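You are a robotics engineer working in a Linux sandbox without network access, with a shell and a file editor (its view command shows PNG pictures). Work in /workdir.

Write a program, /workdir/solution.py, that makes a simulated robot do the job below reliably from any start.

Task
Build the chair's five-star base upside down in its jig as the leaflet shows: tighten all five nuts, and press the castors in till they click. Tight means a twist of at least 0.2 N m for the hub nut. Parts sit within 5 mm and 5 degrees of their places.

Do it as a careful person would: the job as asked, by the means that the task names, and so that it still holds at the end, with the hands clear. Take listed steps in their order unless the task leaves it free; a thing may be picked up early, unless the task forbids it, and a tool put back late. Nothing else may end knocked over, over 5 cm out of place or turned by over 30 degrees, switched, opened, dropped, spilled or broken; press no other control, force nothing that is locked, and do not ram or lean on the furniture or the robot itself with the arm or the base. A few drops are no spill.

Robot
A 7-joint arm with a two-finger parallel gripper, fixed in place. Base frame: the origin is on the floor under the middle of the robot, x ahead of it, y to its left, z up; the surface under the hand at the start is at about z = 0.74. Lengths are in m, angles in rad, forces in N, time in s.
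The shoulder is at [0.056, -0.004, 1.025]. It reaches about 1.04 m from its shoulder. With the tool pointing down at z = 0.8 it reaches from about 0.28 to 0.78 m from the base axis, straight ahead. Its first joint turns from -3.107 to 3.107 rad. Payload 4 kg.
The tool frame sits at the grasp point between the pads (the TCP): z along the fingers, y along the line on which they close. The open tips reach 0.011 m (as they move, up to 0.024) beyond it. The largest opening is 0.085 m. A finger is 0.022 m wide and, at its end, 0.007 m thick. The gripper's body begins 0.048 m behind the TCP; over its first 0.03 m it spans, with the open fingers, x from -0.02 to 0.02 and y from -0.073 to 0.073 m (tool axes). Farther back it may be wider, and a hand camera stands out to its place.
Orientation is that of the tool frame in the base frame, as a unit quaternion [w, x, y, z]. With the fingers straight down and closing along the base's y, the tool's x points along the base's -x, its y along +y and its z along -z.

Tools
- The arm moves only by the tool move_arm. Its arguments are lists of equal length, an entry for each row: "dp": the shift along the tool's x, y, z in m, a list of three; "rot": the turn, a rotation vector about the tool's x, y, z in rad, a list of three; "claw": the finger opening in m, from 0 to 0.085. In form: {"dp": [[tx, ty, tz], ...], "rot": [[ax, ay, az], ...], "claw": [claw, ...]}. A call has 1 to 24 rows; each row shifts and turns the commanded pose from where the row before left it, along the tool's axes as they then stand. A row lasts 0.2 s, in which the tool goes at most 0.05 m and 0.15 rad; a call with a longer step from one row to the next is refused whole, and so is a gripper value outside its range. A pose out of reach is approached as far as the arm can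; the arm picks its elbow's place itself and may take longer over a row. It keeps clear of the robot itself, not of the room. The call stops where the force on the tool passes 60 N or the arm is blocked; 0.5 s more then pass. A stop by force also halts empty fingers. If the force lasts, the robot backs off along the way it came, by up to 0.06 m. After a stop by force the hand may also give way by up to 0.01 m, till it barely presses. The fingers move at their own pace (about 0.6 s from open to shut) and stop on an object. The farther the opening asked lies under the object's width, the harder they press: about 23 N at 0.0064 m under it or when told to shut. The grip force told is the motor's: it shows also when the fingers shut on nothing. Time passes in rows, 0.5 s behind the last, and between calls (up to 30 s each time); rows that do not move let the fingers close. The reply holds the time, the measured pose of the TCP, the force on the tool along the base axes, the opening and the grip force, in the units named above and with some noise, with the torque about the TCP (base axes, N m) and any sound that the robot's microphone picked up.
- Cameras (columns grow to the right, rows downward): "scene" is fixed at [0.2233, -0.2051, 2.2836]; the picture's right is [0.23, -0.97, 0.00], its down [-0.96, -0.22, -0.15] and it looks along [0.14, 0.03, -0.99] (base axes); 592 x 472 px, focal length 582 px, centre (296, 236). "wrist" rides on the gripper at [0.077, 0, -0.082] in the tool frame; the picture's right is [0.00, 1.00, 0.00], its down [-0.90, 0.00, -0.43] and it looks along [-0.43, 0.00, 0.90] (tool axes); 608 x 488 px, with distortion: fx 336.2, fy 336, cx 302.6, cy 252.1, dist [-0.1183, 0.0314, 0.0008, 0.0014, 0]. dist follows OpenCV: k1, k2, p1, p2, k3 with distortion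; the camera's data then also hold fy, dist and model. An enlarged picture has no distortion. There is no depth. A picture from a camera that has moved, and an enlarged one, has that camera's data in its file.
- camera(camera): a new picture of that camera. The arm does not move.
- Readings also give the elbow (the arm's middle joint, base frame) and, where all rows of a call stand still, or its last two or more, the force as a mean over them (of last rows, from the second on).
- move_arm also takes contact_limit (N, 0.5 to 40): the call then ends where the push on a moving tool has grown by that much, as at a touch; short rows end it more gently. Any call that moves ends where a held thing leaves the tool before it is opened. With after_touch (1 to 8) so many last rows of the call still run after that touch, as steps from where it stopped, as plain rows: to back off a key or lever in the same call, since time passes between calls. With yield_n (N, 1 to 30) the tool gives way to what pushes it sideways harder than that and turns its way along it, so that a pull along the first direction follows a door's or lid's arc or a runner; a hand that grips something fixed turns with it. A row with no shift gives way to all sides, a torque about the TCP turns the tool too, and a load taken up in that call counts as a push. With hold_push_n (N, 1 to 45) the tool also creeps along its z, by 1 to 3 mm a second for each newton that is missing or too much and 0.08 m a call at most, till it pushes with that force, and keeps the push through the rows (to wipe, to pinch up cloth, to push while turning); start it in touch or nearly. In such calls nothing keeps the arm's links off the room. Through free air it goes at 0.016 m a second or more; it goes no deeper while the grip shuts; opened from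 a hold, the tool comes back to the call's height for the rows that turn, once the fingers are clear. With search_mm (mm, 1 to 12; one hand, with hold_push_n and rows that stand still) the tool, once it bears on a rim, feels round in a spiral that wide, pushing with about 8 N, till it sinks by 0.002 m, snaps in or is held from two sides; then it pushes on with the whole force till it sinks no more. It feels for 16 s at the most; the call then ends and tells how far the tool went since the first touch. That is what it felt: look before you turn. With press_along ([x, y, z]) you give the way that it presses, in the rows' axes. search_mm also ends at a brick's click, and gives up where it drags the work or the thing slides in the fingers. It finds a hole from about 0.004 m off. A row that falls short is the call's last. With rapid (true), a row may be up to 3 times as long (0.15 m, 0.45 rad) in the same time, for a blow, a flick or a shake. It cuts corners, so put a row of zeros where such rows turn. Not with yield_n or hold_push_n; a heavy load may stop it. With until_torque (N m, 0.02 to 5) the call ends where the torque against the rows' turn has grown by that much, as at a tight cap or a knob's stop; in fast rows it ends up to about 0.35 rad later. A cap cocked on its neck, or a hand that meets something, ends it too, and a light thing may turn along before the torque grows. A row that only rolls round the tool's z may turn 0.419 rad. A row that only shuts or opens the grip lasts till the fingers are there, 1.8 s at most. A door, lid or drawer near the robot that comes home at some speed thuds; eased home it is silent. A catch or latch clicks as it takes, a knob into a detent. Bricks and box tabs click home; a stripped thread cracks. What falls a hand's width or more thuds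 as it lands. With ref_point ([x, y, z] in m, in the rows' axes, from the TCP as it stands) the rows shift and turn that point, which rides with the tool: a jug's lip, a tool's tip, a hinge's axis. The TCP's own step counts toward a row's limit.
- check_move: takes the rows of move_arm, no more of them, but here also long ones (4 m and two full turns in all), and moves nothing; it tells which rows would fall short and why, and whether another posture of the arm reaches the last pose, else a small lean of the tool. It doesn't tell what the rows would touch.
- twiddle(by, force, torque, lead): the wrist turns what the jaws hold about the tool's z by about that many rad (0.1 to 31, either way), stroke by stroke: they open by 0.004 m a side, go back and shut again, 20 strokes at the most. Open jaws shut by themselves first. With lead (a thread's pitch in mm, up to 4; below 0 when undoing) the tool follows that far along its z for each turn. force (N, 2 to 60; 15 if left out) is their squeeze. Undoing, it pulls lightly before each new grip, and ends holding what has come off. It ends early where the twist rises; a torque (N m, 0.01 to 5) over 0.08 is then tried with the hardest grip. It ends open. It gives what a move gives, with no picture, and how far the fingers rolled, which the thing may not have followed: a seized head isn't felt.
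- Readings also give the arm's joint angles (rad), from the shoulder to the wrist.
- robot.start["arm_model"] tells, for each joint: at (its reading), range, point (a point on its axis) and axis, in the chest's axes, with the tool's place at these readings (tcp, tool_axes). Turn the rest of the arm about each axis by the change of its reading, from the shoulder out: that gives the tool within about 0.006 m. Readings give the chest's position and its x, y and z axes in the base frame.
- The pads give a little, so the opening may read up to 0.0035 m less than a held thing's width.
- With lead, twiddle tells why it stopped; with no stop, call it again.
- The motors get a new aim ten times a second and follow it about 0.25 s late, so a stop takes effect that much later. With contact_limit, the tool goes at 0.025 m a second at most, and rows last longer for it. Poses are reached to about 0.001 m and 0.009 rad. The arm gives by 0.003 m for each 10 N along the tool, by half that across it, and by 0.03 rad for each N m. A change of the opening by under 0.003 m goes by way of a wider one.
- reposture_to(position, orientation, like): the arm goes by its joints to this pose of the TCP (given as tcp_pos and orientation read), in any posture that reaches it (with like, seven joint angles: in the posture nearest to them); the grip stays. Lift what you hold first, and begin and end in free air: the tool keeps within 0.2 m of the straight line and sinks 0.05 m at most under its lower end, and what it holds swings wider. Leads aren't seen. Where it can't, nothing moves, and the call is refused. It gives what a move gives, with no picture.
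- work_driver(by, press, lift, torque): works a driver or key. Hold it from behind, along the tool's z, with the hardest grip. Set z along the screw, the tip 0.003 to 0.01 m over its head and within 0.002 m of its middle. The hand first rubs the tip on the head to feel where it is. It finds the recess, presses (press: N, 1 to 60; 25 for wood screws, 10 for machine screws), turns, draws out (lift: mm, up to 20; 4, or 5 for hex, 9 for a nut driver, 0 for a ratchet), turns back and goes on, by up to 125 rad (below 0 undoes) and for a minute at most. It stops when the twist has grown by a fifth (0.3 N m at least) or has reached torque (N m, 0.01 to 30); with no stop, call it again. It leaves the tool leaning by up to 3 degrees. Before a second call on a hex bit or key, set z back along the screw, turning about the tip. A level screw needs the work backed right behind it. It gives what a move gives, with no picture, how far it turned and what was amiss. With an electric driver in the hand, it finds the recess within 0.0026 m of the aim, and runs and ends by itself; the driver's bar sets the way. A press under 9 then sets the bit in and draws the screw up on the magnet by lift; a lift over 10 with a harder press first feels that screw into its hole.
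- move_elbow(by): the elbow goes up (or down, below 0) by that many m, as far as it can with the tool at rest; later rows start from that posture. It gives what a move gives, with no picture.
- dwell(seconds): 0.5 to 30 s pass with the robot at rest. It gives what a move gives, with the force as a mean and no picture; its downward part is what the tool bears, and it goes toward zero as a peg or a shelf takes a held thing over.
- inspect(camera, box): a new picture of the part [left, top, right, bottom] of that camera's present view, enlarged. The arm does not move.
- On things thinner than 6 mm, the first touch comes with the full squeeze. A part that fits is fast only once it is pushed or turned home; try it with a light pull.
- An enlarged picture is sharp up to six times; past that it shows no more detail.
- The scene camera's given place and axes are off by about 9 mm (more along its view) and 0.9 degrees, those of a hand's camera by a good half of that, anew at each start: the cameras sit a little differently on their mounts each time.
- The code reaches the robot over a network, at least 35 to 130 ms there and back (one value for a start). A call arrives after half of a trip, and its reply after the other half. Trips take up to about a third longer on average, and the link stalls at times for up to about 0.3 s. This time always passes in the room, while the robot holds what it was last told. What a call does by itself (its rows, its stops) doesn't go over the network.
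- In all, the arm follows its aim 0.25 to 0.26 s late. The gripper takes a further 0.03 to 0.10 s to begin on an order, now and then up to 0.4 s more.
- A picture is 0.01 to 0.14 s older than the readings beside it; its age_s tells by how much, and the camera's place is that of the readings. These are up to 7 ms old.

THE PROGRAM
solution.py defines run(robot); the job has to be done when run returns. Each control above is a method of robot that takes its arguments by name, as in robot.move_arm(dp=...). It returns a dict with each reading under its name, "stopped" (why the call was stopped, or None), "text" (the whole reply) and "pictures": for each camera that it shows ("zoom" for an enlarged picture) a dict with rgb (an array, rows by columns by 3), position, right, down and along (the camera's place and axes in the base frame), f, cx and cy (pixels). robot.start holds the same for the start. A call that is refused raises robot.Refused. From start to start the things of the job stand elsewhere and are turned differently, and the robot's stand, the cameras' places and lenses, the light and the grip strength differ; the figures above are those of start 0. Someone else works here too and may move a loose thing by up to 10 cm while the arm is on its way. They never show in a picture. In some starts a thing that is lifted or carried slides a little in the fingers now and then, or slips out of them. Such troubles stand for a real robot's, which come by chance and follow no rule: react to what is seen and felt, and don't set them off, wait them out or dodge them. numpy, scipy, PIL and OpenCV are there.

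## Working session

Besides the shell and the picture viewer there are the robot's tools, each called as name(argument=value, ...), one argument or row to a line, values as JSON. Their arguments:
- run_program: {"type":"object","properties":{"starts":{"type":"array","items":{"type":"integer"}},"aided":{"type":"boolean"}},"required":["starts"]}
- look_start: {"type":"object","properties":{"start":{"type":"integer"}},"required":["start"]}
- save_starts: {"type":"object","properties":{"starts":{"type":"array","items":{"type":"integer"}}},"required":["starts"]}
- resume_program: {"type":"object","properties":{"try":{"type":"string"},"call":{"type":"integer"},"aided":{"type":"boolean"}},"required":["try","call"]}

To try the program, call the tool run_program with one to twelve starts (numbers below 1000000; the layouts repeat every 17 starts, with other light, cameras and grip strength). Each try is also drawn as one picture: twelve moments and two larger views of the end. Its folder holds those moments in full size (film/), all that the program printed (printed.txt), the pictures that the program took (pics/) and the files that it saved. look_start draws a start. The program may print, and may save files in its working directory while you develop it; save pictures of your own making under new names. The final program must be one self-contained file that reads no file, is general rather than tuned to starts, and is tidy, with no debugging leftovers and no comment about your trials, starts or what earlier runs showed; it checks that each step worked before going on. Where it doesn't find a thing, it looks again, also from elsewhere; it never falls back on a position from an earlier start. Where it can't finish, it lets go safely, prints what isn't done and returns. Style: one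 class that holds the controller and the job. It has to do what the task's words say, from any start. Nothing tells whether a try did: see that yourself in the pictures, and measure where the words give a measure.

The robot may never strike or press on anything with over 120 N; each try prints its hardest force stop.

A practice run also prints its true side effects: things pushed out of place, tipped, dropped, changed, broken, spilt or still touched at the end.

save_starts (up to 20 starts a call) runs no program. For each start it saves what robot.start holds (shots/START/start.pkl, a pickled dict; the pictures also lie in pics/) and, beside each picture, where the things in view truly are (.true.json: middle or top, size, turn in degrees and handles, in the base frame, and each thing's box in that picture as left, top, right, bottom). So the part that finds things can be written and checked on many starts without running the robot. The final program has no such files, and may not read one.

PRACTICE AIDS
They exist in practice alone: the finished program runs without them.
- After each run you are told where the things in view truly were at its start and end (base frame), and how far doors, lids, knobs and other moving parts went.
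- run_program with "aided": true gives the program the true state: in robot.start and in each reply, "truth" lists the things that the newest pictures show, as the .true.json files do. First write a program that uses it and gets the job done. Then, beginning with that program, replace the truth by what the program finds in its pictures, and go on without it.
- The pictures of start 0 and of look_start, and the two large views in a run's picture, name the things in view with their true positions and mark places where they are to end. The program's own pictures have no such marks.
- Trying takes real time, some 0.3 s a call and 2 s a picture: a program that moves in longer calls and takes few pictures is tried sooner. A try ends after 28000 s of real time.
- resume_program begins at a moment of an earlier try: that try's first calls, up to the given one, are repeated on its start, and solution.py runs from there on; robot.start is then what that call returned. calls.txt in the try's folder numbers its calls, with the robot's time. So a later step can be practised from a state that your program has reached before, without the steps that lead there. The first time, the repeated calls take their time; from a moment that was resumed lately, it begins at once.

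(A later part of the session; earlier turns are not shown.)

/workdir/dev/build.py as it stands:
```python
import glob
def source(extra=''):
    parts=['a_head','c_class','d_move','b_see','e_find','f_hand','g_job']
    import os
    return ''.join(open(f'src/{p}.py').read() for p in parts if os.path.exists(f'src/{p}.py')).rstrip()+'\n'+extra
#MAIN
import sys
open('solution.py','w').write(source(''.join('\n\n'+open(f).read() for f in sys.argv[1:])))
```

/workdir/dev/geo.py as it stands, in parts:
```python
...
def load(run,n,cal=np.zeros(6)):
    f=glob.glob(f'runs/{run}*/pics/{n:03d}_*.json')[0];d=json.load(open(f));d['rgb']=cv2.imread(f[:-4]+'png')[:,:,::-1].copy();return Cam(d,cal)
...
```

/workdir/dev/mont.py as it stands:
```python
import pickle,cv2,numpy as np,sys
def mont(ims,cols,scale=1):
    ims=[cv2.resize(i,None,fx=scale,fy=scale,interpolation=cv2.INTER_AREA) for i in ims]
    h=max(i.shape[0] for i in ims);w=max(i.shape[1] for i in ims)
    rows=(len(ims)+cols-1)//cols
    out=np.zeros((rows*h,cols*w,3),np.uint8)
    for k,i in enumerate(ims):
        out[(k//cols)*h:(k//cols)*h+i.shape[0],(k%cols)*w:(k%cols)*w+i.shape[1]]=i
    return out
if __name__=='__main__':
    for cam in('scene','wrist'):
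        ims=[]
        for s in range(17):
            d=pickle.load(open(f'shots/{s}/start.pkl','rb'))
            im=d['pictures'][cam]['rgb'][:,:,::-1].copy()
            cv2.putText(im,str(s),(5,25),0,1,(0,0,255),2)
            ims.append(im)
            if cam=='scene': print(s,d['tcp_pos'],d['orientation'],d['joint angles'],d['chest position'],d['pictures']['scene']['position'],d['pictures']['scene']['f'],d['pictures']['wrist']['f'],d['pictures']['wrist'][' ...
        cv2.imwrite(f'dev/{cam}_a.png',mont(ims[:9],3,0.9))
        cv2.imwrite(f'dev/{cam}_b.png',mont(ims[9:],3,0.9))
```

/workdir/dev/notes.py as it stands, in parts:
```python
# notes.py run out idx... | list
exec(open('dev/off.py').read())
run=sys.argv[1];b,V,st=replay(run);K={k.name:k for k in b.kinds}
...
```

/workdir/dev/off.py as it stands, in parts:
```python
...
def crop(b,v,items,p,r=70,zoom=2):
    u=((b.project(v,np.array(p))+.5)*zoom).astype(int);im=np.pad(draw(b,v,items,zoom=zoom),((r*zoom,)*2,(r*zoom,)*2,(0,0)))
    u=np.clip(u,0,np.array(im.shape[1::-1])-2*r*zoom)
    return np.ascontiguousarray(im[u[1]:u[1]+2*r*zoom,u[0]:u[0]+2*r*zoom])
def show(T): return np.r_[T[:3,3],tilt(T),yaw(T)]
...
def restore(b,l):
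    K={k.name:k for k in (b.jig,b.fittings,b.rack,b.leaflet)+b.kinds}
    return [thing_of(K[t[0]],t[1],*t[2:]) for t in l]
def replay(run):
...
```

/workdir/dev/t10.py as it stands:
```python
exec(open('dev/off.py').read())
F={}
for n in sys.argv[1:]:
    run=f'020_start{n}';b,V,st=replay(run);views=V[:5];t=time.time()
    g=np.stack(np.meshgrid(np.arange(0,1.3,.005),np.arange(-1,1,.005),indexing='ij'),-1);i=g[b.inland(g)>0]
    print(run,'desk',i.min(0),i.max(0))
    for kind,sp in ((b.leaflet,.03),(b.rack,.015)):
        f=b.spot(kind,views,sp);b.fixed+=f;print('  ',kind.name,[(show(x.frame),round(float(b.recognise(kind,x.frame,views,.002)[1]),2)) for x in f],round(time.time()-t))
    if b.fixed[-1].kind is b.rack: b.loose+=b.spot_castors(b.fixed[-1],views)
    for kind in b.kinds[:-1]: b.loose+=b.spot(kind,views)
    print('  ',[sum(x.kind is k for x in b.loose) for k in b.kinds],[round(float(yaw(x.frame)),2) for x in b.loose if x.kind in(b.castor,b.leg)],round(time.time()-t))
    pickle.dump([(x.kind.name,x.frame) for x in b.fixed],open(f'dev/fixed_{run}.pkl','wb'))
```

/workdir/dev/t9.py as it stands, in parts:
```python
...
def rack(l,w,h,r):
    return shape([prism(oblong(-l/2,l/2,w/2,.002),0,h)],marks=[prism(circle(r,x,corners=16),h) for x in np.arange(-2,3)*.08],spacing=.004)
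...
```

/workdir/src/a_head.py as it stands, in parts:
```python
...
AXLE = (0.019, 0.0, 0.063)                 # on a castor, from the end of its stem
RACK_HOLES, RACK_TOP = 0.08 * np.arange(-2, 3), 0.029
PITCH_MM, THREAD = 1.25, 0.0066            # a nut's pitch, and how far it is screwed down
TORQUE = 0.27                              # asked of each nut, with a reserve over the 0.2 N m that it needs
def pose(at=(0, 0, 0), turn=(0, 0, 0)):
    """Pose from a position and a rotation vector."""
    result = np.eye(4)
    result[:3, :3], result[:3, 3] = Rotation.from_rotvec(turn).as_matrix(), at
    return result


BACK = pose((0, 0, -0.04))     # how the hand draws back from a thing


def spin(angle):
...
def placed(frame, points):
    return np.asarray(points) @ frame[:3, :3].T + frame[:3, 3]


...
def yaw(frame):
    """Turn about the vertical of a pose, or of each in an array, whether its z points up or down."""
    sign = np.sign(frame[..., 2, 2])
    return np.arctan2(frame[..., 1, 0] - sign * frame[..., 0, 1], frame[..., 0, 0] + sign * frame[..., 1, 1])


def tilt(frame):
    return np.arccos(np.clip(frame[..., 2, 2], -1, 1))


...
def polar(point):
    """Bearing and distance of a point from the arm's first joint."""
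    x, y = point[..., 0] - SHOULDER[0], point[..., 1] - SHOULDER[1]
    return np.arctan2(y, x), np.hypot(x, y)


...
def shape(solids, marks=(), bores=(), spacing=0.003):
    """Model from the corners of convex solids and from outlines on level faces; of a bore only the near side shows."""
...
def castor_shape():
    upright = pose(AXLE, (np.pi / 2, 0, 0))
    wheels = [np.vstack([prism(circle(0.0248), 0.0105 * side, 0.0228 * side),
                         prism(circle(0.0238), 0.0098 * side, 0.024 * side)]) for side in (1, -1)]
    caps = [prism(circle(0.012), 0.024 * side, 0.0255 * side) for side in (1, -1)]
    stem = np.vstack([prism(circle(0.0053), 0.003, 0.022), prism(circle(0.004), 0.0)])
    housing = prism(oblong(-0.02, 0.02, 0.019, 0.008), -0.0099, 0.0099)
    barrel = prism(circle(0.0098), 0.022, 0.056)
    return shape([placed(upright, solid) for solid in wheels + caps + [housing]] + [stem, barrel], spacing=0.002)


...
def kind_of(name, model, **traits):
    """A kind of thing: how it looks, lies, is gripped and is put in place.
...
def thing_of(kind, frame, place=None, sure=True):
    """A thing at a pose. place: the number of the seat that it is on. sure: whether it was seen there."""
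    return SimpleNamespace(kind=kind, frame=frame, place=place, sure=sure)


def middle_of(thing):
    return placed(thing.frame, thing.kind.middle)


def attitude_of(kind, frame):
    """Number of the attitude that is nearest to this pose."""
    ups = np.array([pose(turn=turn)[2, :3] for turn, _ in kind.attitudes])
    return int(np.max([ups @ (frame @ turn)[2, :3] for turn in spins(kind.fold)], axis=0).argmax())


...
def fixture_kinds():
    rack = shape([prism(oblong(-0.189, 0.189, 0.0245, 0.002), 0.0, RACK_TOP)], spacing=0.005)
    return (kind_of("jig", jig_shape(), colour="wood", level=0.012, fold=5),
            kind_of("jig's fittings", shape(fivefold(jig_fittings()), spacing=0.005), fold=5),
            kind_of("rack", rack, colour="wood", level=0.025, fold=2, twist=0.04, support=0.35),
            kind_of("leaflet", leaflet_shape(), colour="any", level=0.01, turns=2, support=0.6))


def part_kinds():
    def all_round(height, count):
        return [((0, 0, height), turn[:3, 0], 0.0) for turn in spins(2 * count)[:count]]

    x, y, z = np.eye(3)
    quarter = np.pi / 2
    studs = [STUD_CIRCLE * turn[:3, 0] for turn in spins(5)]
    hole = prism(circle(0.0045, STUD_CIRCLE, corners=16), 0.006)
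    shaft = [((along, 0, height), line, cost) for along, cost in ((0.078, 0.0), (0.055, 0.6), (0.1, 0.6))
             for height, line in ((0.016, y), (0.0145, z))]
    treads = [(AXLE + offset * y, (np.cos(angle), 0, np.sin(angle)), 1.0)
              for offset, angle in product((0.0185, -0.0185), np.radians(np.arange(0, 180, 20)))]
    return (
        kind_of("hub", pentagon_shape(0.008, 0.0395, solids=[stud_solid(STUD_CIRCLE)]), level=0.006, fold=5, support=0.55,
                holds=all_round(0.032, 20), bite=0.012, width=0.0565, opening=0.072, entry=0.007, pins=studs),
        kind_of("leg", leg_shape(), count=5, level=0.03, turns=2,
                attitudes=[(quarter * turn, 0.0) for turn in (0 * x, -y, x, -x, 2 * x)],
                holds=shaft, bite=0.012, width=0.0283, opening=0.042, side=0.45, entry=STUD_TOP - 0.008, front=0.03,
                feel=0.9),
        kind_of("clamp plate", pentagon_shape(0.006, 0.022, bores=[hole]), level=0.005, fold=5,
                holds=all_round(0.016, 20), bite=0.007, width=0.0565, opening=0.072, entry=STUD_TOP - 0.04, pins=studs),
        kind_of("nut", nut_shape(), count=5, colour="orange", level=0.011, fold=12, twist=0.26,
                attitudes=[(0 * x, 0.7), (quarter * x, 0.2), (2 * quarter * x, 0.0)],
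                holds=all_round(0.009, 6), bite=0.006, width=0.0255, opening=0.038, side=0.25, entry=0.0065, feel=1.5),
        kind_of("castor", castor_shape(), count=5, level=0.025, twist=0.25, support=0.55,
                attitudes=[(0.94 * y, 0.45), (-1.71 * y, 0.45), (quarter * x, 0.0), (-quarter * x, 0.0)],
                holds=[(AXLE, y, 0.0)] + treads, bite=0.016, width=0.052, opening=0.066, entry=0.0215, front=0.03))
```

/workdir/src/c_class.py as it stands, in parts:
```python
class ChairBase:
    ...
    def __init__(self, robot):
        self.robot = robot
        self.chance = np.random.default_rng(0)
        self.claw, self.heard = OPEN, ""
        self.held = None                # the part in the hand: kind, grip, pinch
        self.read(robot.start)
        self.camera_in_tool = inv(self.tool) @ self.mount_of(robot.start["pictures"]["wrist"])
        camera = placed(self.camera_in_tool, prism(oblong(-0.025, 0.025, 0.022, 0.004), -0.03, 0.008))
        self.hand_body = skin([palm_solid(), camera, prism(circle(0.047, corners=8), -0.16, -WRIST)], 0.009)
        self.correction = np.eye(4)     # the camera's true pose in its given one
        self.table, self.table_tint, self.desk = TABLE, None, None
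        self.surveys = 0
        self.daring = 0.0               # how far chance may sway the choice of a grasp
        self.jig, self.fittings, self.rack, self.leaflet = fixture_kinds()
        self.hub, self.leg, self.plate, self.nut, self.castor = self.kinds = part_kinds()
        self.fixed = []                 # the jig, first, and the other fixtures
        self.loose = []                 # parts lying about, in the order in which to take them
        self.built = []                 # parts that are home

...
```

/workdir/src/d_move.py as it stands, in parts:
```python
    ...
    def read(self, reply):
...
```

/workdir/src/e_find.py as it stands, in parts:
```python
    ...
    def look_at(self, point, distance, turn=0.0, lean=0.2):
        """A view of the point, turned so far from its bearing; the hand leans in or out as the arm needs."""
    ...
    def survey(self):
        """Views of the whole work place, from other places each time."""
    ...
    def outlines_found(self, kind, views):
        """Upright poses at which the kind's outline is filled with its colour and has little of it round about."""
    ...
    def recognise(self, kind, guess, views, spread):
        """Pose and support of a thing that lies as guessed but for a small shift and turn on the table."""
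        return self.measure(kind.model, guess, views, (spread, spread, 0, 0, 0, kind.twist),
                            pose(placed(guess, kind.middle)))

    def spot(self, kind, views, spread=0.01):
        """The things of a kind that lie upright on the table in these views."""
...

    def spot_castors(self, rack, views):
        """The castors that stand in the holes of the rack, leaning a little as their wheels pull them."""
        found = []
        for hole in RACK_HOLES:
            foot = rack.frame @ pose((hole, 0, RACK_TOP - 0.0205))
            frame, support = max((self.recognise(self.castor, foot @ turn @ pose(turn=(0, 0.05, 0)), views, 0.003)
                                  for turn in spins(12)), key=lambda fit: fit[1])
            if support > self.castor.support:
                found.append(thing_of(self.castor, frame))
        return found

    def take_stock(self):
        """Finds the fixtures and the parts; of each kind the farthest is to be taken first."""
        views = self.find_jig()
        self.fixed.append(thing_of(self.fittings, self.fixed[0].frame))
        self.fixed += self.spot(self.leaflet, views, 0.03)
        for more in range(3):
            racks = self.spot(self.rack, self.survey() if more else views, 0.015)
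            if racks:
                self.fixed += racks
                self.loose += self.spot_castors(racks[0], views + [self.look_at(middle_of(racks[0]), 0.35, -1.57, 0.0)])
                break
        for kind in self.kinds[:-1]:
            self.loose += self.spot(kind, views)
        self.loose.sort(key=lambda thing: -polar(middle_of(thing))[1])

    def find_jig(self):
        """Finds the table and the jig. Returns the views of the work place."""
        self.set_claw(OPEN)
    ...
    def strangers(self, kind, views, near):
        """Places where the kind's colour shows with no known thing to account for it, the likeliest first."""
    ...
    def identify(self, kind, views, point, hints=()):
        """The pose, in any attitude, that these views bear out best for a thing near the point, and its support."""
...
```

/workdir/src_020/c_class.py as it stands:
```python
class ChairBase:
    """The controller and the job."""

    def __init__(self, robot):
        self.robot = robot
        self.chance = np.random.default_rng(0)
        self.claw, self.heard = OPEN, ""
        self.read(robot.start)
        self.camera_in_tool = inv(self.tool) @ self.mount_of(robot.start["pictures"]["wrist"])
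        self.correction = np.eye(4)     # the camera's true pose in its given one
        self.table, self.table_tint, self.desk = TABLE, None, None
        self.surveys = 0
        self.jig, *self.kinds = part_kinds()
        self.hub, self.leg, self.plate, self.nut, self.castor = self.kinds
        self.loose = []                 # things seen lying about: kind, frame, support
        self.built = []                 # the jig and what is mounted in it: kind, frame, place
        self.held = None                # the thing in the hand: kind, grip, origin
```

```bash
cd /workdir && export OMP_NUM_THREADS=1 OPENBLAS_NUM_THREADS=1 && cat > dev/t11.py <<'E'
exec(open('dev/off.py').read())
for n in sys.argv[1:]:
    run=f'020_start{n}';b,V,st=replay(run);views=V[:5]
    b.fixed+=b.spot(b.leaflet,views,.03)
    b.rack.level=.015
    G=b.outlines_found(b.rack,views);print(n,[show(g) for g in G[:3]])
    for g in G[:1]:
        R=[]
        for s in np.linspace(-.06,.06,7):
            F,sup=b.recognise(b.rack,g@pose((s,0,0)),views,.012);R.append((sup,F))
        print('    ',[(round(float(F[1,3]),3),round(float(F[0,3]),3),round(float(s),2)) for s,F in R])
E
(python3 dev/t11.py 1 2 3 4 5 > /tmp/a.txt &  python3 dev/t11.py 6 7 8 9 10 > /tmp/b.txt; wait; cat /tmp/a.txt /tmp/b.txt); ls runs | tail -30; cat dev/notes.py | head -30
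```

```text
1 [array([ 0.31  , -0.524 ,  0.7403,  0.    ,  1.5499]), array([ 0.307 , -0.548 ,  0.7403,  0.    ,  1.5499]), array([ 0.31  , -0.455 ,  0.7403,  0.    ,  1.5499])]
     [(-0.59, 0.311, 0.55), (-0.565, 0.311, 0.56), (-0.538, 0.311, 0.58), (-0.526, 0.311, 0.64), (-0.512, 0.311, 0.53), (-0.483, 0.311, 0.47), (-0.475, 0.311, 0.45)]
2 [array([ 0.313 , -0.323 ,  0.7405,  0.    ,  1.5499]), array([ 0.313 , -0.353 ,  0.7405,  0.    ,  1.5499])]
     [(-0.375, 0.312, 0.49), (-0.369, 0.312, 0.49), (-0.336, 0.312, 0.49), (-0.325, 0.312, 0.57), (-0.31, 0.312, 0.46), (-0.288, 0.312, 0.4), (-0.267, 0.312, 0.36)]
3 [array([ 0.31  , -0.527 ,  0.7404,  0.    ,  1.5499]), array([ 0.31  , -0.548 ,  0.7404,  0.    ,  1.5499]), array([ 0.313 , -0.455 ,  0.7404,  0.    ,  1.5499])]
     [(-0.591, 0.311, 0.56), (-0.565, 0.311, 0.54), (-0.538, 0.312, 0.58), (-0.526, 0.312, 0.66), (-0.512, 0.312, 0.54), (-0.485, 0.312, 0.47), (-0.476, 0.312, 0.44)]
4 [array([ 0.31  , -0.323 ,  0.7401,  0.    ,  1.5499]), array([ 0.31  , -0.353 ,  0.7401,  0.    ,  1.5499])]
     [(-0.381, 0.311, 0.5), (-0.367, 0.312, 0.53), (-0.342, 0.311, 0.53), (-0.325, 0.312, 0.65), (-0.301, 0.311, 0.48), (-0.286, 0.311, 0.45), (-0.27, 0.312, 0.42)]
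5 [array([ 0.31  , -0.524 ,  0.7401,  0.    ,  1.5499]), array([ 0.307 , -0.548 ,  0.7401,  0.    ,  1.5499]), array([ 0.31  , -0.455 ,  0.7401,  0.    ,  1.5499])]
     [(-0.59, 0.311, 0.53), (-0.565, 0.311, 0.52), (-0.537, 0.311, 0.57), (-0.525, 0.311, 0.64), (-0.511, 0.311, 0.52), (-0.481, 0.311, 0.45), (-0.47, 0.311, 0.42)]
6 [array([ 0.31  , -0.443 ,  0.7398,  0.    ,  1.5499]), array([ 0.31  , -0.422 ,  0.7398,  0.    ,  1.5499]), array([ 0.31  , -0.524 ,  0.7398,  0.    ,  1.5499])]
     [(-0.498, 0.311, 0.54), (-0.481, 0.311, 0.57), (-0.466, 0.311, 0.57), (-0.444, 0.311, 0.61), (-0.426, 0.311, 0.68), (-0.414, 0.311, 0.54), (-0.384, 0.311, 0.47)]
7 [array([ 0.31  , -0.524 ,  0.7399,  0.    ,  1.5499]), array([ 0.31  , -0.545 ,  0.7399,  0.    ,  1.5499]), array([ 0.31  , -0.62  ,  0.7399,  0.    ,  1.5917])]
     [(-0.589, 0.311, 0.55), (-0.564, 0.311, 0.55), (-0.534, 0.312, 0.58), (-0.523, 0.312, 0.64), (-0.51, 0.312, 0.51), (-0.482, 0.312, 0.47), (-0.464, 0.312, 0.42)]
8 [array([ 0.31  , -0.527 ,  0.7405,  0.    ,  1.5499]), array([ 0.31  , -0.548 ,  0.7405,  0.    ,  1.5499]), array([ 0.313 , -0.623 ,  0.7405,  0.    ,  1.5917])]
     [(-0.592, 0.313, 0.55), (-0.567, 0.313, 0.55), (-0.547, 0.313, 0.55), (-0.527, 0.313, 0.66), (-0.513, 0.313, 0.55), (-0.485, 0.312, 0.47), (-0.476, 0.312, 0.45)]
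9 [array([ 0.31  , -0.527 ,  0.7406,  0.    ,  1.5917]), array([ 0.31  , -0.551 ,  0.7406,  0.    ,  1.5499]), array([ 0.313 , -0.626 ,  0.7406,  0.    ,  1.5917])]
     [(-0.592, 0.313, 0.51), (-0.564, 0.313, 0.51), (-0.542, 0.313, 0.55), (-0.539, 0.313, 0.57), (-0.513, 0.313, 0.52), (-0.486, 0.312, 0.47), (-0.471, 0.312, 0.41)]
10 [array([ 0.31  , -0.527 ,  0.7395,  0.    ,  1.5499]), array([ 0.31  , -0.548 ,  0.7395,  0.    ,  1.5499]), array([ 0.313 , -0.623 ,  0.7395,  0.    ,  1.5917])]
     [(-0.585, 0.312, 0.51), (-0.565, 0.312, 0.55), (-0.538, 0.312, 0.61), (-0.527, 0.312, 0.62), (-0.512, 0.312, 0.54), (-0.485, 0.312, 0.49), (-0.471, 0.312, 0.45)]
003_start0
004_start0
005_start0
006_start0
007_start0
008_start0
009_start0
010_start0
011_start0
012_start0
013_start0
014_start0
015_start0
016_start0
016_start2
017_start0
018_start0
018_start2
018_start5
019_start2
020_start1
020_start10
020_start2
020_start3
020_start4
020_start5
020_start6
020_start7
020_start8
020_start9
# notes.py run out idx... | list
exec(open('dev/off.py').read())
run=sys.argv[1];b,V,st=replay(run);K={k.name:k for k in b.kinds}
if len(sys.argv)==2:
    for i,n in enumerate(st['notes']):
        if n['tag'] not in('lead','low','click'): print(i,n['tag'],n['kind'],'pic',n['pic'],'call',st['calls'][n['pic']])
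else:
    ims=[]
    for c in sys.argv[2:]:
        c=int(c);p=st['calls'].index(c);v=V[p];it=[]
        for n in st['notes']:
            if n['pic']==p and n['tag'] in('pick','grip','base','review') or n['pic']==p+1 and n['tag']=='review':
                it.append((K[n['kind']].model,v.tool@n['a'] if n['tag']=='grip' else n['a']))
        im=draw(b,v,it,zoom=1.3);cv2.putText(im,str(c),(5,25),0,1,(0,0,255),2);ims.append(im)
    cv2.imwrite('dev/v.png',mont(ims,min(len(ims),2 if len(ims)<5 else 3),1 if len(ims)<5 else .75))
```

```bash
cd /workdir && grep -n -i "castor" src_020/*.py | head -40; sed -n '/def spot/,/def find_jig/p' src_020/e_find.py
```

```text
src_020/a_head.py:1:"""Builds a chair's five-star base upside down in its jig: hub, legs, clamp plate, nuts, castors.
src_020/a_head.py:28:AXLE = (0.019, 0.0, 0.063)                 # on a castor, from the end of its stem
src_020/a_head.py:207:def castor_shape():
src_020/a_head.py:268:        kind("castor", castor_shape(), level=0.07, turns=4, twist=0.25, support=0.55,
src_020/c_class.py:14:        self.hub, self.leg, self.plate, self.nut, self.castor = self.kinds
src_020/f_hand.py:168:        """Sets the held thing down on a free part of the table; a castor goes back where it was."""
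src_020/f_hand.py:170:        if kind is not self.castor:
src_020/g_job.py:13:        if kind is self.castor:
src_020/g_job.py:77:        """Presses the held castor down in small steps until it snaps in."""
src_020/g_job.py:81:            self.note("click", self.castor, self.tool @ self.held.grip, seat, self.force[2])
src_020/g_job.py:130:        if kind is self.castor:
src_020/g_job.py:159:                 *((self.nut, k) for k in (0, 2, 4, 1, 3)), *((self.castor, k) for k in arms)]
    def spot(self, kind, views):
        """Finds the loose things of a kind in these views, in place of those that were known to lie there.

        Returns the places of what may be such a thing but needs a better view.
        """
        grid, colour, seen = self.chart(views, kind.colour, kind.level)
        for thing in [thing for thing in self.loose if thing.kind is kind]:
            cells = (placed(thing.frame, kind.model.corners)[:, :2] - grid[0, 0, :2]) / CELL
            if ndimage.map_coordinates(seen, cells.T, order=0).all():
                thing.frame, thing.support = self.recognise(kind, thing.frame, views, 0.005)
        self.loose = [thing for thing in self.loose if thing.support > 0.9 * thing.kind.support]
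        found, doubtful = [], []
        for guess in self.outlines_found(kind, grid, colour):
            if self.vacant(placed(guess, kind.middle)):
                frame, support = self.recognise(kind, guess, views)
                if support > kind.support:
                    found.append(SimpleNamespace(kind=kind, frame=frame, support=support))
                else:
                    doubtful.append(placed(guess, kind.middle))
        for thing in sorted(found, key=lambda one: -one.support):
            if self.missing(kind) and self.vacant(placed(thing.frame, kind.middle)):
                self.loose.append(thing)
        return doubtful

    def missing(self, kind):
        return kind.count - sum(thing.kind is kind for thing in self.loose + self.built)

    def vacant(self, point):
        """Whether no known part lies at this point."""
        for thing in self.loose + self.built[1:]:
            corners = placed(thing.frame, thing.kind.model.corners)[:, :2].astype(np.float32)
            if cv2.pointPolygonTest(cv2.convexHull(corners), point[:2].tolist(), False) >= 0:
                return False
        return True

    def take_stock(self, kinds, views):
        """Finds the things of these kinds, and looks closer at doubtful places while some are missing."""
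        doubts = [(kind, self.spot(kind, views)) for kind in kinds]
        for kind, points in doubts:
            for point in [point for point in points if self.vacant(point)][:3]:
                if self.missing(kind) and self.vacant(point):
                    self.spot(kind, [self.look_at(point, 0.3)])

    def find_jig(self):
```

```bash
cd /workdir && export OMP_NUM_THREADS=1 OPENBLAS_NUM_THREADS=1 && python3 - <<'E'
import re
def sub(f,a,b,c=1):
    s=open(f).read();assert s.count(a)>=1,(f,a);open(f,'w').write(s.replace(a,b,c))
A='src/a_head.py';E_='src/e_find.py';C='src/c_class.py'
sub(A,'RACK_HOLES, RACK_TOP = 0.08 * np.arange(-2, 3), 0.029\n','')
sub(A,'''BACK = pose((0, 0, -0.04))     # how the hand draws back from a thing
''','''BACK = pose((0, 0, -0.04))                     # how the hand draws back from a thing
RACKED = pose((0, 0, 0.0085), (0, 0.05, 0))    # how a castor stands over the table in its rack
''')
sub(A,'def castor_shape():\n','def castor_shape(frame):\n')
sub(A,'''    return shape([placed(upright, solid) for solid in wheels + caps + [housing]] + [stem, barrel], spacing=0.002)
''','''    solids = [placed(upright, solid) for solid in wheels + caps + [housing]] + [stem, barrel]
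    return shape([placed(frame, solid) for solid in solids], spacing=0.002)
''')
sub(A,'0.0, RACK_TOP)], spacing','0.0, 0.029)], spacing')
sub(A,'''level=0.025, fold=2, twist=0.04, support=0.35),
''','''level=0.015, fold=2, twist=0.04, support=0.35),
            kind_of("racked castor", castor_shape(RACKED), count=5, level=0.07, turns=4, twist=0.25, support=0.55),
''')
sub(A,'castor_shape(), count=5','castor_shape(pose()), count=5')
sub(C,'self.rack, self.leaflet =','self.rack, self.racked, self.leaflet =')
s=open(E_).read()
i=s.index('    def spot_castors');j=s.index('    def find_jig')
s=s[:i]+'''    def take_stock(self):
        """Finds the fixtures and the parts; of each kind the farthest is to be taken first."""
        views = self.find_jig()
        self.fixed.append(thing_of(self.fittings, self.fixed[0].frame))
        self.fixed += self.spot(self.leaflet, views, 0.03)
        for more in range(3):
            racks = self.spot(self.rack, self.survey() if more else views, 0.012)
            if racks:
                self.fixed += racks
                views.append(self.look_at(middle_of(racks[0]), 0.35, -1.57, 0.0))
                break
        self.loose += [thing_of(self.castor, thing.frame @ RACKED) for thing in self.spot(self.racked, views)]
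        for kind in self.kinds[:-1]:
            self.loose += self.spot(kind, views)
        self.loose.sort(key=lambda thing: -polar(middle_of(thing))[1])

'''+s[j:]
open(E_,'w').write(s)
sub('dev/t10.py',"if b.fixed[-1].kind is b.rack: b.loose+=b.spot_castors(b.fixed[-1],views)","r=b.spot(b.racked,views);print('   ',[(round(float(x.frame[1,3]),3),round(float(b.recognise(b.racked,x.frame,views,.002)[1]),2)) for x in r]);b.loose+=[thing_of(b.castor,x.frame@RACKED) for x in r]")
sub('dev/t10.py','(b.rack,.015)','(b.rack,.012)')
E
(python3 dev/t10.py 1 2 3 4 5 > /tmp/a.txt 2>&1 &  python3 dev/t10.py 6 7 8 9 10 > /tmp/b.txt 2>&1; wait; cat /tmp/a.txt /tmp/b.txt | grep -v -e desk -e leaflet)
```

```text
   rack [(array([ 0.311 , -0.5257,  0.7403,  0.    ,  1.5715]), 0.64)] 7
    [(-0.445, 0.84), (-0.525, 0.82), (-0.605, 0.78), (-0.365, 0.77), (-0.685, 0.72)]
   [1, 5, 1, 5, 5] [-0.0, 0.09, -0.09, -0.08, 0.0, 1.05, 1.52, 1.59, 1.69, 1.52] 19
   rack [(array([ 0.3123, -0.3251,  0.7405,  0.    ,  1.5709]), 0.57)] 6
    [(-0.405, 0.74), (-0.485, 0.74), (-0.164, 0.68), (-0.325, 0.67), (-0.245, 0.64)]
   [1, 5, 1, 5, 5] [-0.09, 0.0, -0.09, 0.09, 0.01, 1.46, 1.54, 1.7, 1.58, 1.53] 25
   rack [(array([ 0.3116, -0.5264,  0.7404,  0.    ,  1.5672]), 0.66)] 8
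    [(-0.446, 0.86), (-0.526, 0.81), (-0.606, 0.78), (-0.686, 0.72), (-0.366, 0.71)]
   [1, 5, 1, 5, 5] [-0.0, 0.09, -0.1, -0.01, -0.09, 1.5, 1.72, 1.55, 1.53, 1.49] 22
   rack [(array([ 0.3115, -0.3247,  0.7401,  0.    ,  1.5712]), 0.64)] 6
    [(-0.404, 0.83), (-0.484, 0.77), (-0.324, 0.77), (-0.165, 0.7), (-0.245, 0.7)]
   [1, 5, 1, 5, 5] [-0.09, 0.0, 0.09, -0.09, 0.01, 1.5, 1.5, 1.47, 1.53, 1.58] 21
   rack [(array([ 0.3108, -0.5252,  0.7401,  0.    ,  1.5702]), 0.63)] 5
    [(-0.445, 0.84), (-0.605, 0.74), (-0.525, 0.75), (-0.365, 0.71), (-0.685, 0.69)]
   [1, 5, 1, 5, 5] [-0.01, -0.09, 0.09, -0.09, -0.0, 1.58, 1.54, 1.47, 1.57, 1.56] 17
   rack [(array([ 0.3111, -0.4257,  0.7398,  0.    ,  1.5688]), 0.69)] 6
    [(-0.506, 0.88), (-0.427, 0.84), (-0.586, 0.79), (-0.266, 0.78), (-0.346, 0.73)]
   [1, 5, 1, 5, 5] [-0.1, 0.09, -0.01, -0.1, -0.01, 1.54, 1.74, 1.47, 1.4, 1.1] 20
   rack [(array([ 0.3117, -0.5233,  0.7399,  0.    ,  1.5666]), 0.64)] 7
    [(-0.523, 0.82), (-0.444, 0.8), (-0.603, 0.76), (-0.683, 0.73), (-0.363, 0.7)]
   [1, 5, 1, 5, 5] [0.09, -0.01, -0.1, -0.01, -0.08, 1.5, 1.58, 1.73, 1.67, 1.5] 22
   rack [(array([ 0.3126, -0.5267,  0.7405,  0.    ,  1.5719]), 0.67)] 6
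    [(-0.446, 0.88), (-0.526, 0.83), (-0.606, 0.79), (-0.366, 0.77), (-0.686, 0.74)]
   [1, 5, 1, 5, 5] [0.0, 0.09, -0.09, -0.08, -0.0, 1.63, 1.67, 1.53, 1.38, 1.61] 22
   rack [(array([ 0.3127, -0.5388,  0.7406,  0.    ,  1.5741]), 0.58)] 6
    [(-0.446, 0.84), (-0.526, 0.8), (-0.366, 0.8), (-0.606, 0.76), (-0.686, 0.73)]
   [1, 5, 1, 5, 5] [0.0, 0.09, -0.08, -0.09, -0.0, 1.63, 1.48, 1.69, 1.48, 1.48] 20
   rack [(array([ 0.3122, -0.527 ,  0.7395,  0.    ,  1.5724]), 0.63)] 6
    [(-0.446, 0.87), (-0.526, 0.83), (-0.606, 0.8), (-0.366, 0.75), (-0.686, 0.72)]
   [1, 5, 1, 5, 5] [-0.0, 0.09, -0.09, -0.09, 0.0, 1.56, 1.18, 1.57, 1.58, 1.51] 18
```

```bash
cd /workdir && export OMP_NUM_THREADS=1 OPENBLAS_NUM_THREADS=1 && cat > dev/t12.py <<'E'
exec(open('dev/off.py').read())
for n in (1,2,3,4,5,6,7,8,9,10):
    st=pickle.load(open(f'runs/020_start{n}/state.pkl','rb'))
    for k,e in enumerate(st['events']):
        print(n,k,{a:(show(v) if a=='frame' and v is not None else v) for a,v in e.items() if a not in('built','loose')},len(e['built']),len(e['loose']))
        i=e['pics'][0] if 'pics' in e else None
        if i is not None and st['truths'][i]:
            for t in st['truths'][i]:
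                if e['kind'].split()[-1] in t['name'] and t.get('tilt',0)>10: print('       ',t['name'],t['centre'],t.get('tilt'))
E
python3 dev/t12.py; cat dev/r4.py
```

```text
2 0 {'kind': 'leg', 'frame': array([0.5563, 0.4847, 0.7704, 0.0033, 1.534 ]), 'pics': (32, 36)} 3 14
2 1 {'kind': 'leg', 'frame': array([0.4238, 0.4054, 0.7704, 0.002 , 1.5765]), 'pics': (54, 58)} 5 12
2 2 {'kind': 'castor', 'frame': array([ 0.3295, -0.0951,  0.8725,  0.0264,  1.0829]), 'pics': (117, 121)} 17 0
        twin castor [0.322, -0.041, 0.766] 90
4 0 {'kind': 'castor', 'frame': array([ 0.6468, -0.2793,  0.854 ,  0.0206, -2.7872]), 'pics': (80, 84)} 13 4
        twin castor [0.531, -0.273, 0.755] 55
4 1 {'kind': 'castor', 'frame': array([ 0.7684, -0.1361,  0.8535,  0.0066, -1.025 ]), 'pics': (93, 97)} 13 3
        twin castor [0.69, -0.248, 0.766] 98
        twin castor [0.531, -0.273, 0.755] 55
5 0 {'kind': 'leg', 'frame': array([0.5634, 0.1276, 0.8314, 0.006 , 1.7393]), 'pics': (27, 31)} 4 13
5 1 {'kind': 'nut', 'frame': array([ 0.2787,  0.059 ,  0.7695,  0.044 , -0.0944]), 'pics': (78, 82)} 12 5
        hub nut [0.322, 0.05, 0.747] 180
5 2 {'kind': 'castor', 'frame': array([ 0.4046, -0.3576,  0.8844,  0.0411,  0.3654]), 'pics': (104, 108)} 16 1
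        twin castor [0.451, -0.499, 0.755] 55
6 0 {'kind': 'leg', 'frame': array([0.5934, 0.2041, 0.7687, 0.0072, 1.3923]), 'pics': (21, 25)} 3 14
6 1 {'kind': 'castor', 'frame': array([ 0.5184, -0.4171,  0.8526,  0.0254,  2.6105]), 'pics': (78, 82)} 13 4
7 0 {'kind': 'castor', 'frame': array([ 0.3321, -0.6562,  0.8556,  0.0523,  0.2633]), 'pics': (70, 74)} 13 4
8 0 {'kind': 'hub', 'frame': array([ 0.7063, -0.3814,  0.8235,  0.0158,  0.4411]), 'pics': (13, 17)} 1 16
def _after_slip(b,kind,grip,t0):
    at=placed(b.tool@grip,kind.middle);frame=b.tool@grip;first=len(b.pics)
    print(f"{b.robot.t:.0f} slip {kind.name} {b.robot.t-t0:.1f}s after lift at {at.round(3)}")
    b.picture()
    b.set_claw(OPEN)
    p=np.r_[at[:2],b.table+.02]
    for turn,lean in ((0,.1),(1.6,0),(-1.6,0)):
        b.look_at(p,.3,polar(p)[0]+turn,lean)
    b.events.append(dict(kind=kind.name,frame=frame,pics=(first,len(b.pics)),built=_things(b.built),loose=_things(b.loose)))
def run(robot):
    b=_setup(robot)
    try:
        b.take_stock(b.kinds,b.find_jig())
        jig=b.mounted(b.jig)
        arms=sorted(range(5),key=lambda k:-polar(placed(jig.frame@spin(k*FIFTH),(0.27,0,0)))[1])
        steps=[(b.hub,0),*((b.leg,k) for k in arms),(b.plate,0),*((b.nut,k) for k in (0,2,4,1,3)),*((b.castor,k) for k in arms)]
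        last={}
        pick=b.pick
        def pk(plan):
            last['grip']=plan.grip;last['t']=b.robot.t
            try: pick(plan)
            finally: last['t']=b.robot.t
        b.pick=pk
        for kind,place in steps:
            if kind is b.castor and not b.mounted(b.leg,place): continue
            if kind is b.nut and not b.mounted(b.plate): continue
            for attempt in range(3):
                try:
                    if attempt: b.recover(kind)
                    b.mount(kind,place);break
                except RuntimeError as e:
                    print(f"{b.robot.t:.0f} #{b.robot.n} {kind.name} {place}: {e}");_log(f"{kind.name} {place}: {e}")
                    if 'slipped' in str(e): _after_slip(b,kind,last['grip'],last['t'])
                    if 'not home' in str(e) or 'hand can' in str(e): break
            if not b.mounted(b.hub): return
        b.travel(raised(b.tool,.1));print('end',b.robot.t)
    finally: _save(b)
```

```bash
cd /workdir && export OMP_NUM_THREADS=1 OPENBLAS_NUM_THREADS=1 && cat > dev/t13.py <<'E'
exec(open('dev/off.py').read())
out=sys.argv[1];ims=[]
for a in sys.argv[2:]:
    n,k=a.split(':');run=f'020_start{n}';b,V,st=replay(run);e=st['events'][int(k)]
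    b.fixed=restore(b,pickle.load(open(f'dev/fixed_{run}.pkl','rb')))
    b.built=restore(b,e['built'][1:]);b.loose=restore(b,e['loose']);K={k.name:k for k in b.kinds};kind=K[e['kind']]
    views=V[e['pics'][0]+1:e['pics'][1]];near=placed(e['frame'],kind.middle);t=time.time()
    P=b.strangers(kind,views,near);print(a,kind.name,'near',near,[p[:2] for p in P[:4]],round(time.time()-t,1))
    tr=[t for i in range(*e['pics']) for t in (st['truths'][i] or []) if kind.name in t['name']]
    for p in P[:1]:
        F,s=b.identify(kind,views,p);m=placed(F,kind.middle)
        T=min(tr,key=lambda t:norm(np.array(t['centre'])-m)) if tr else None
        print('    ',m,round(float(np.degrees(tilt(F)))),round(float(np.degrees(yaw(F)))),'att',attitude_of(kind,F),'sup',round(float(s),2),round(time.time()-t,1),T and (T['centre'],T.get('tilt'),T.get('yaw')))
        r=int(max(50,kind.size*1500))
        for v in views[:3]: ims.append(cv2.resize(crop(b,v,[(kind.model,F)],m,r),(260,260)))
    if not P: ims+=[cv2.resize(v.rgb[:,:,::-1],(260,260)) for v in views[:3]]
cv2.imwrite(out,mont(ims,6,1))
E
(python3 dev/t13.py dev/v1.png 2:0 2:1 2:2 4:0 4:1 5:0 > /tmp/a.txt 2>&1 &  python3 dev/t13.py dev/v2.png 5:1 5:2 6:0 6:1 7:0 8:0 > /tmp/b.txt 2>&1; wait; cat /tmp/a.txt /tmp/b.txt)
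```

```text
2:0 leg near [0.56   0.5863 0.7897] [array([0.559, 0.556]), array([0.265, 0.649]), array([0.256, 0.406]), array([0.754, 0.691])] 0.4
     [0.561  0.5843 0.7588] 1 88 att 0 sup 0.63 13.0 ([0.56, 0.584, 0.759], 0, 88.0)
2:1 leg near [0.4232 0.5072 0.7896] [array([0.427, 0.472]), array([0.274, 0.661]), array([0.25 , 0.307]), array([0.721, 0.691])] 0.4
     [0.4275 0.5043 0.7588] 0 92 att 0 sup 0.69 12.7 ([0.427, 0.504, 0.759], 0, 92.0)
2:2 castor near [ 0.3377 -0.0789  0.916 ] [array([ 0.313, -0.026]), array([ 0.244, -0.143]), array([ 0.406, -0.575]), array([ 0.244, -0.221])] 0.4
     [ 0.3054 -0.0406  0.7611] 57 129 att 0 sup 0.3 12.9 ([0.322, -0.041, 0.766], 90, 35.0)
4:0 castor near [ 0.63   -0.2857  0.8976] [array([ 0.517, -0.275]), array([ 0.571, -0.584]), array([ 0.802, -0.584]), array([ 1.06 , -0.227])] 0.3
     [ 0.5305 -0.2729  0.756 ] 54 -168 att 0 sup 0.78 11.9 ([0.531, -0.273, 0.755], 55, -168.0)
4:1 castor near [ 0.7775 -0.1505  0.8975] [array([ 0.688, -0.263]), array([ 0.742, -0.578]), array([ 0.673, -0.578]), array([ 0.502, -0.269])] 0.3
     [ 0.6901 -0.2473  0.7662] 100 -82 att 1 sup 0.76 14.3 ([0.69, -0.248, 0.766], 98, -81.0)
5:0 leg near [0.5462 0.228  0.8499] [array([0.532, 0.25 ]), array([0.253, 0.214]), array([0.28 , 0.463]), array([0.253, 0.01 ])] 0.7
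     [0.5335 0.2784 0.7587] 1 87 att 0 sup 0.68 14.7 ([0.534, 0.278, 0.759], 0, 87.0)
5:1 nut near [0.2789 0.0588 0.7765] [array([0.313, 0.052])] 0.3
     [0.321  0.0508 0.7456] 4 70 att 0 sup 0.89 9.8 ([0.322, 0.05, 0.747], 180, -93.0)
5:2 castor near [ 0.4221 -0.3508  0.9276] [array([ 0.436, -0.494]), array([ 0.247, -0.41 ]), array([ 0.247, -0.482]), array([ 0.517, -0.776])] 0.3
     [ 0.4502 -0.4988  0.7554] 54 143 att 0 sup 0.73 11.1 ([0.451, -0.499, 0.755], 55, 143.0)
6:0 leg near [0.6114 0.3042 0.7884] [array([0.616, 0.271]), array([0.259, 0.274]), array([0.295, 0.568]), array([1.051, 0.283])] 0.3
     [0.6202 0.3005 0.7544] 177 80 att 4 sup 0.62 13.4 ([0.621, 0.301, 0.759], 0, 81.0)
6:1 castor near [ 0.5028 -0.4079  0.8961] [array([ 0.43 , -0.392]), array([ 0.595, -0.689]), array([ 0.25 , -0.476]), array([ 0.373, -0.686])] 0.3
     [ 0.4396 -0.4033  0.7649] 92 121 att 1 sup 0.69 12.2 ([0.33, -0.423, 0.791], 3, 5.0)
7:0 castor near [ 0.3507 -0.651   0.8986] [array([ 0.382, -0.683]), array([ 0.52 , -0.791]), array([ 0.256, -0.779]), array([ 0.403, -0.791])] 0.3
     [ 0.3754 -0.6955  0.7659] 90 -22 att 3 sup 0.67 13.9 ([0.33, -0.607, 0.791], 3, -5.0)
8:0 hub near [ 0.7068 -0.3816  0.8532] [array([ 0.712, -0.488]), array([ 0.346, -0.758]), array([0.82 , 0.139]), array([ 0.4  , -0.164])] 0.3
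     [ 0.7203 -0.5041  0.7705] 0 162 att 0 sup 0.77 10.8 ([0.713, -0.501, 0.769], 0, -108.0)
```

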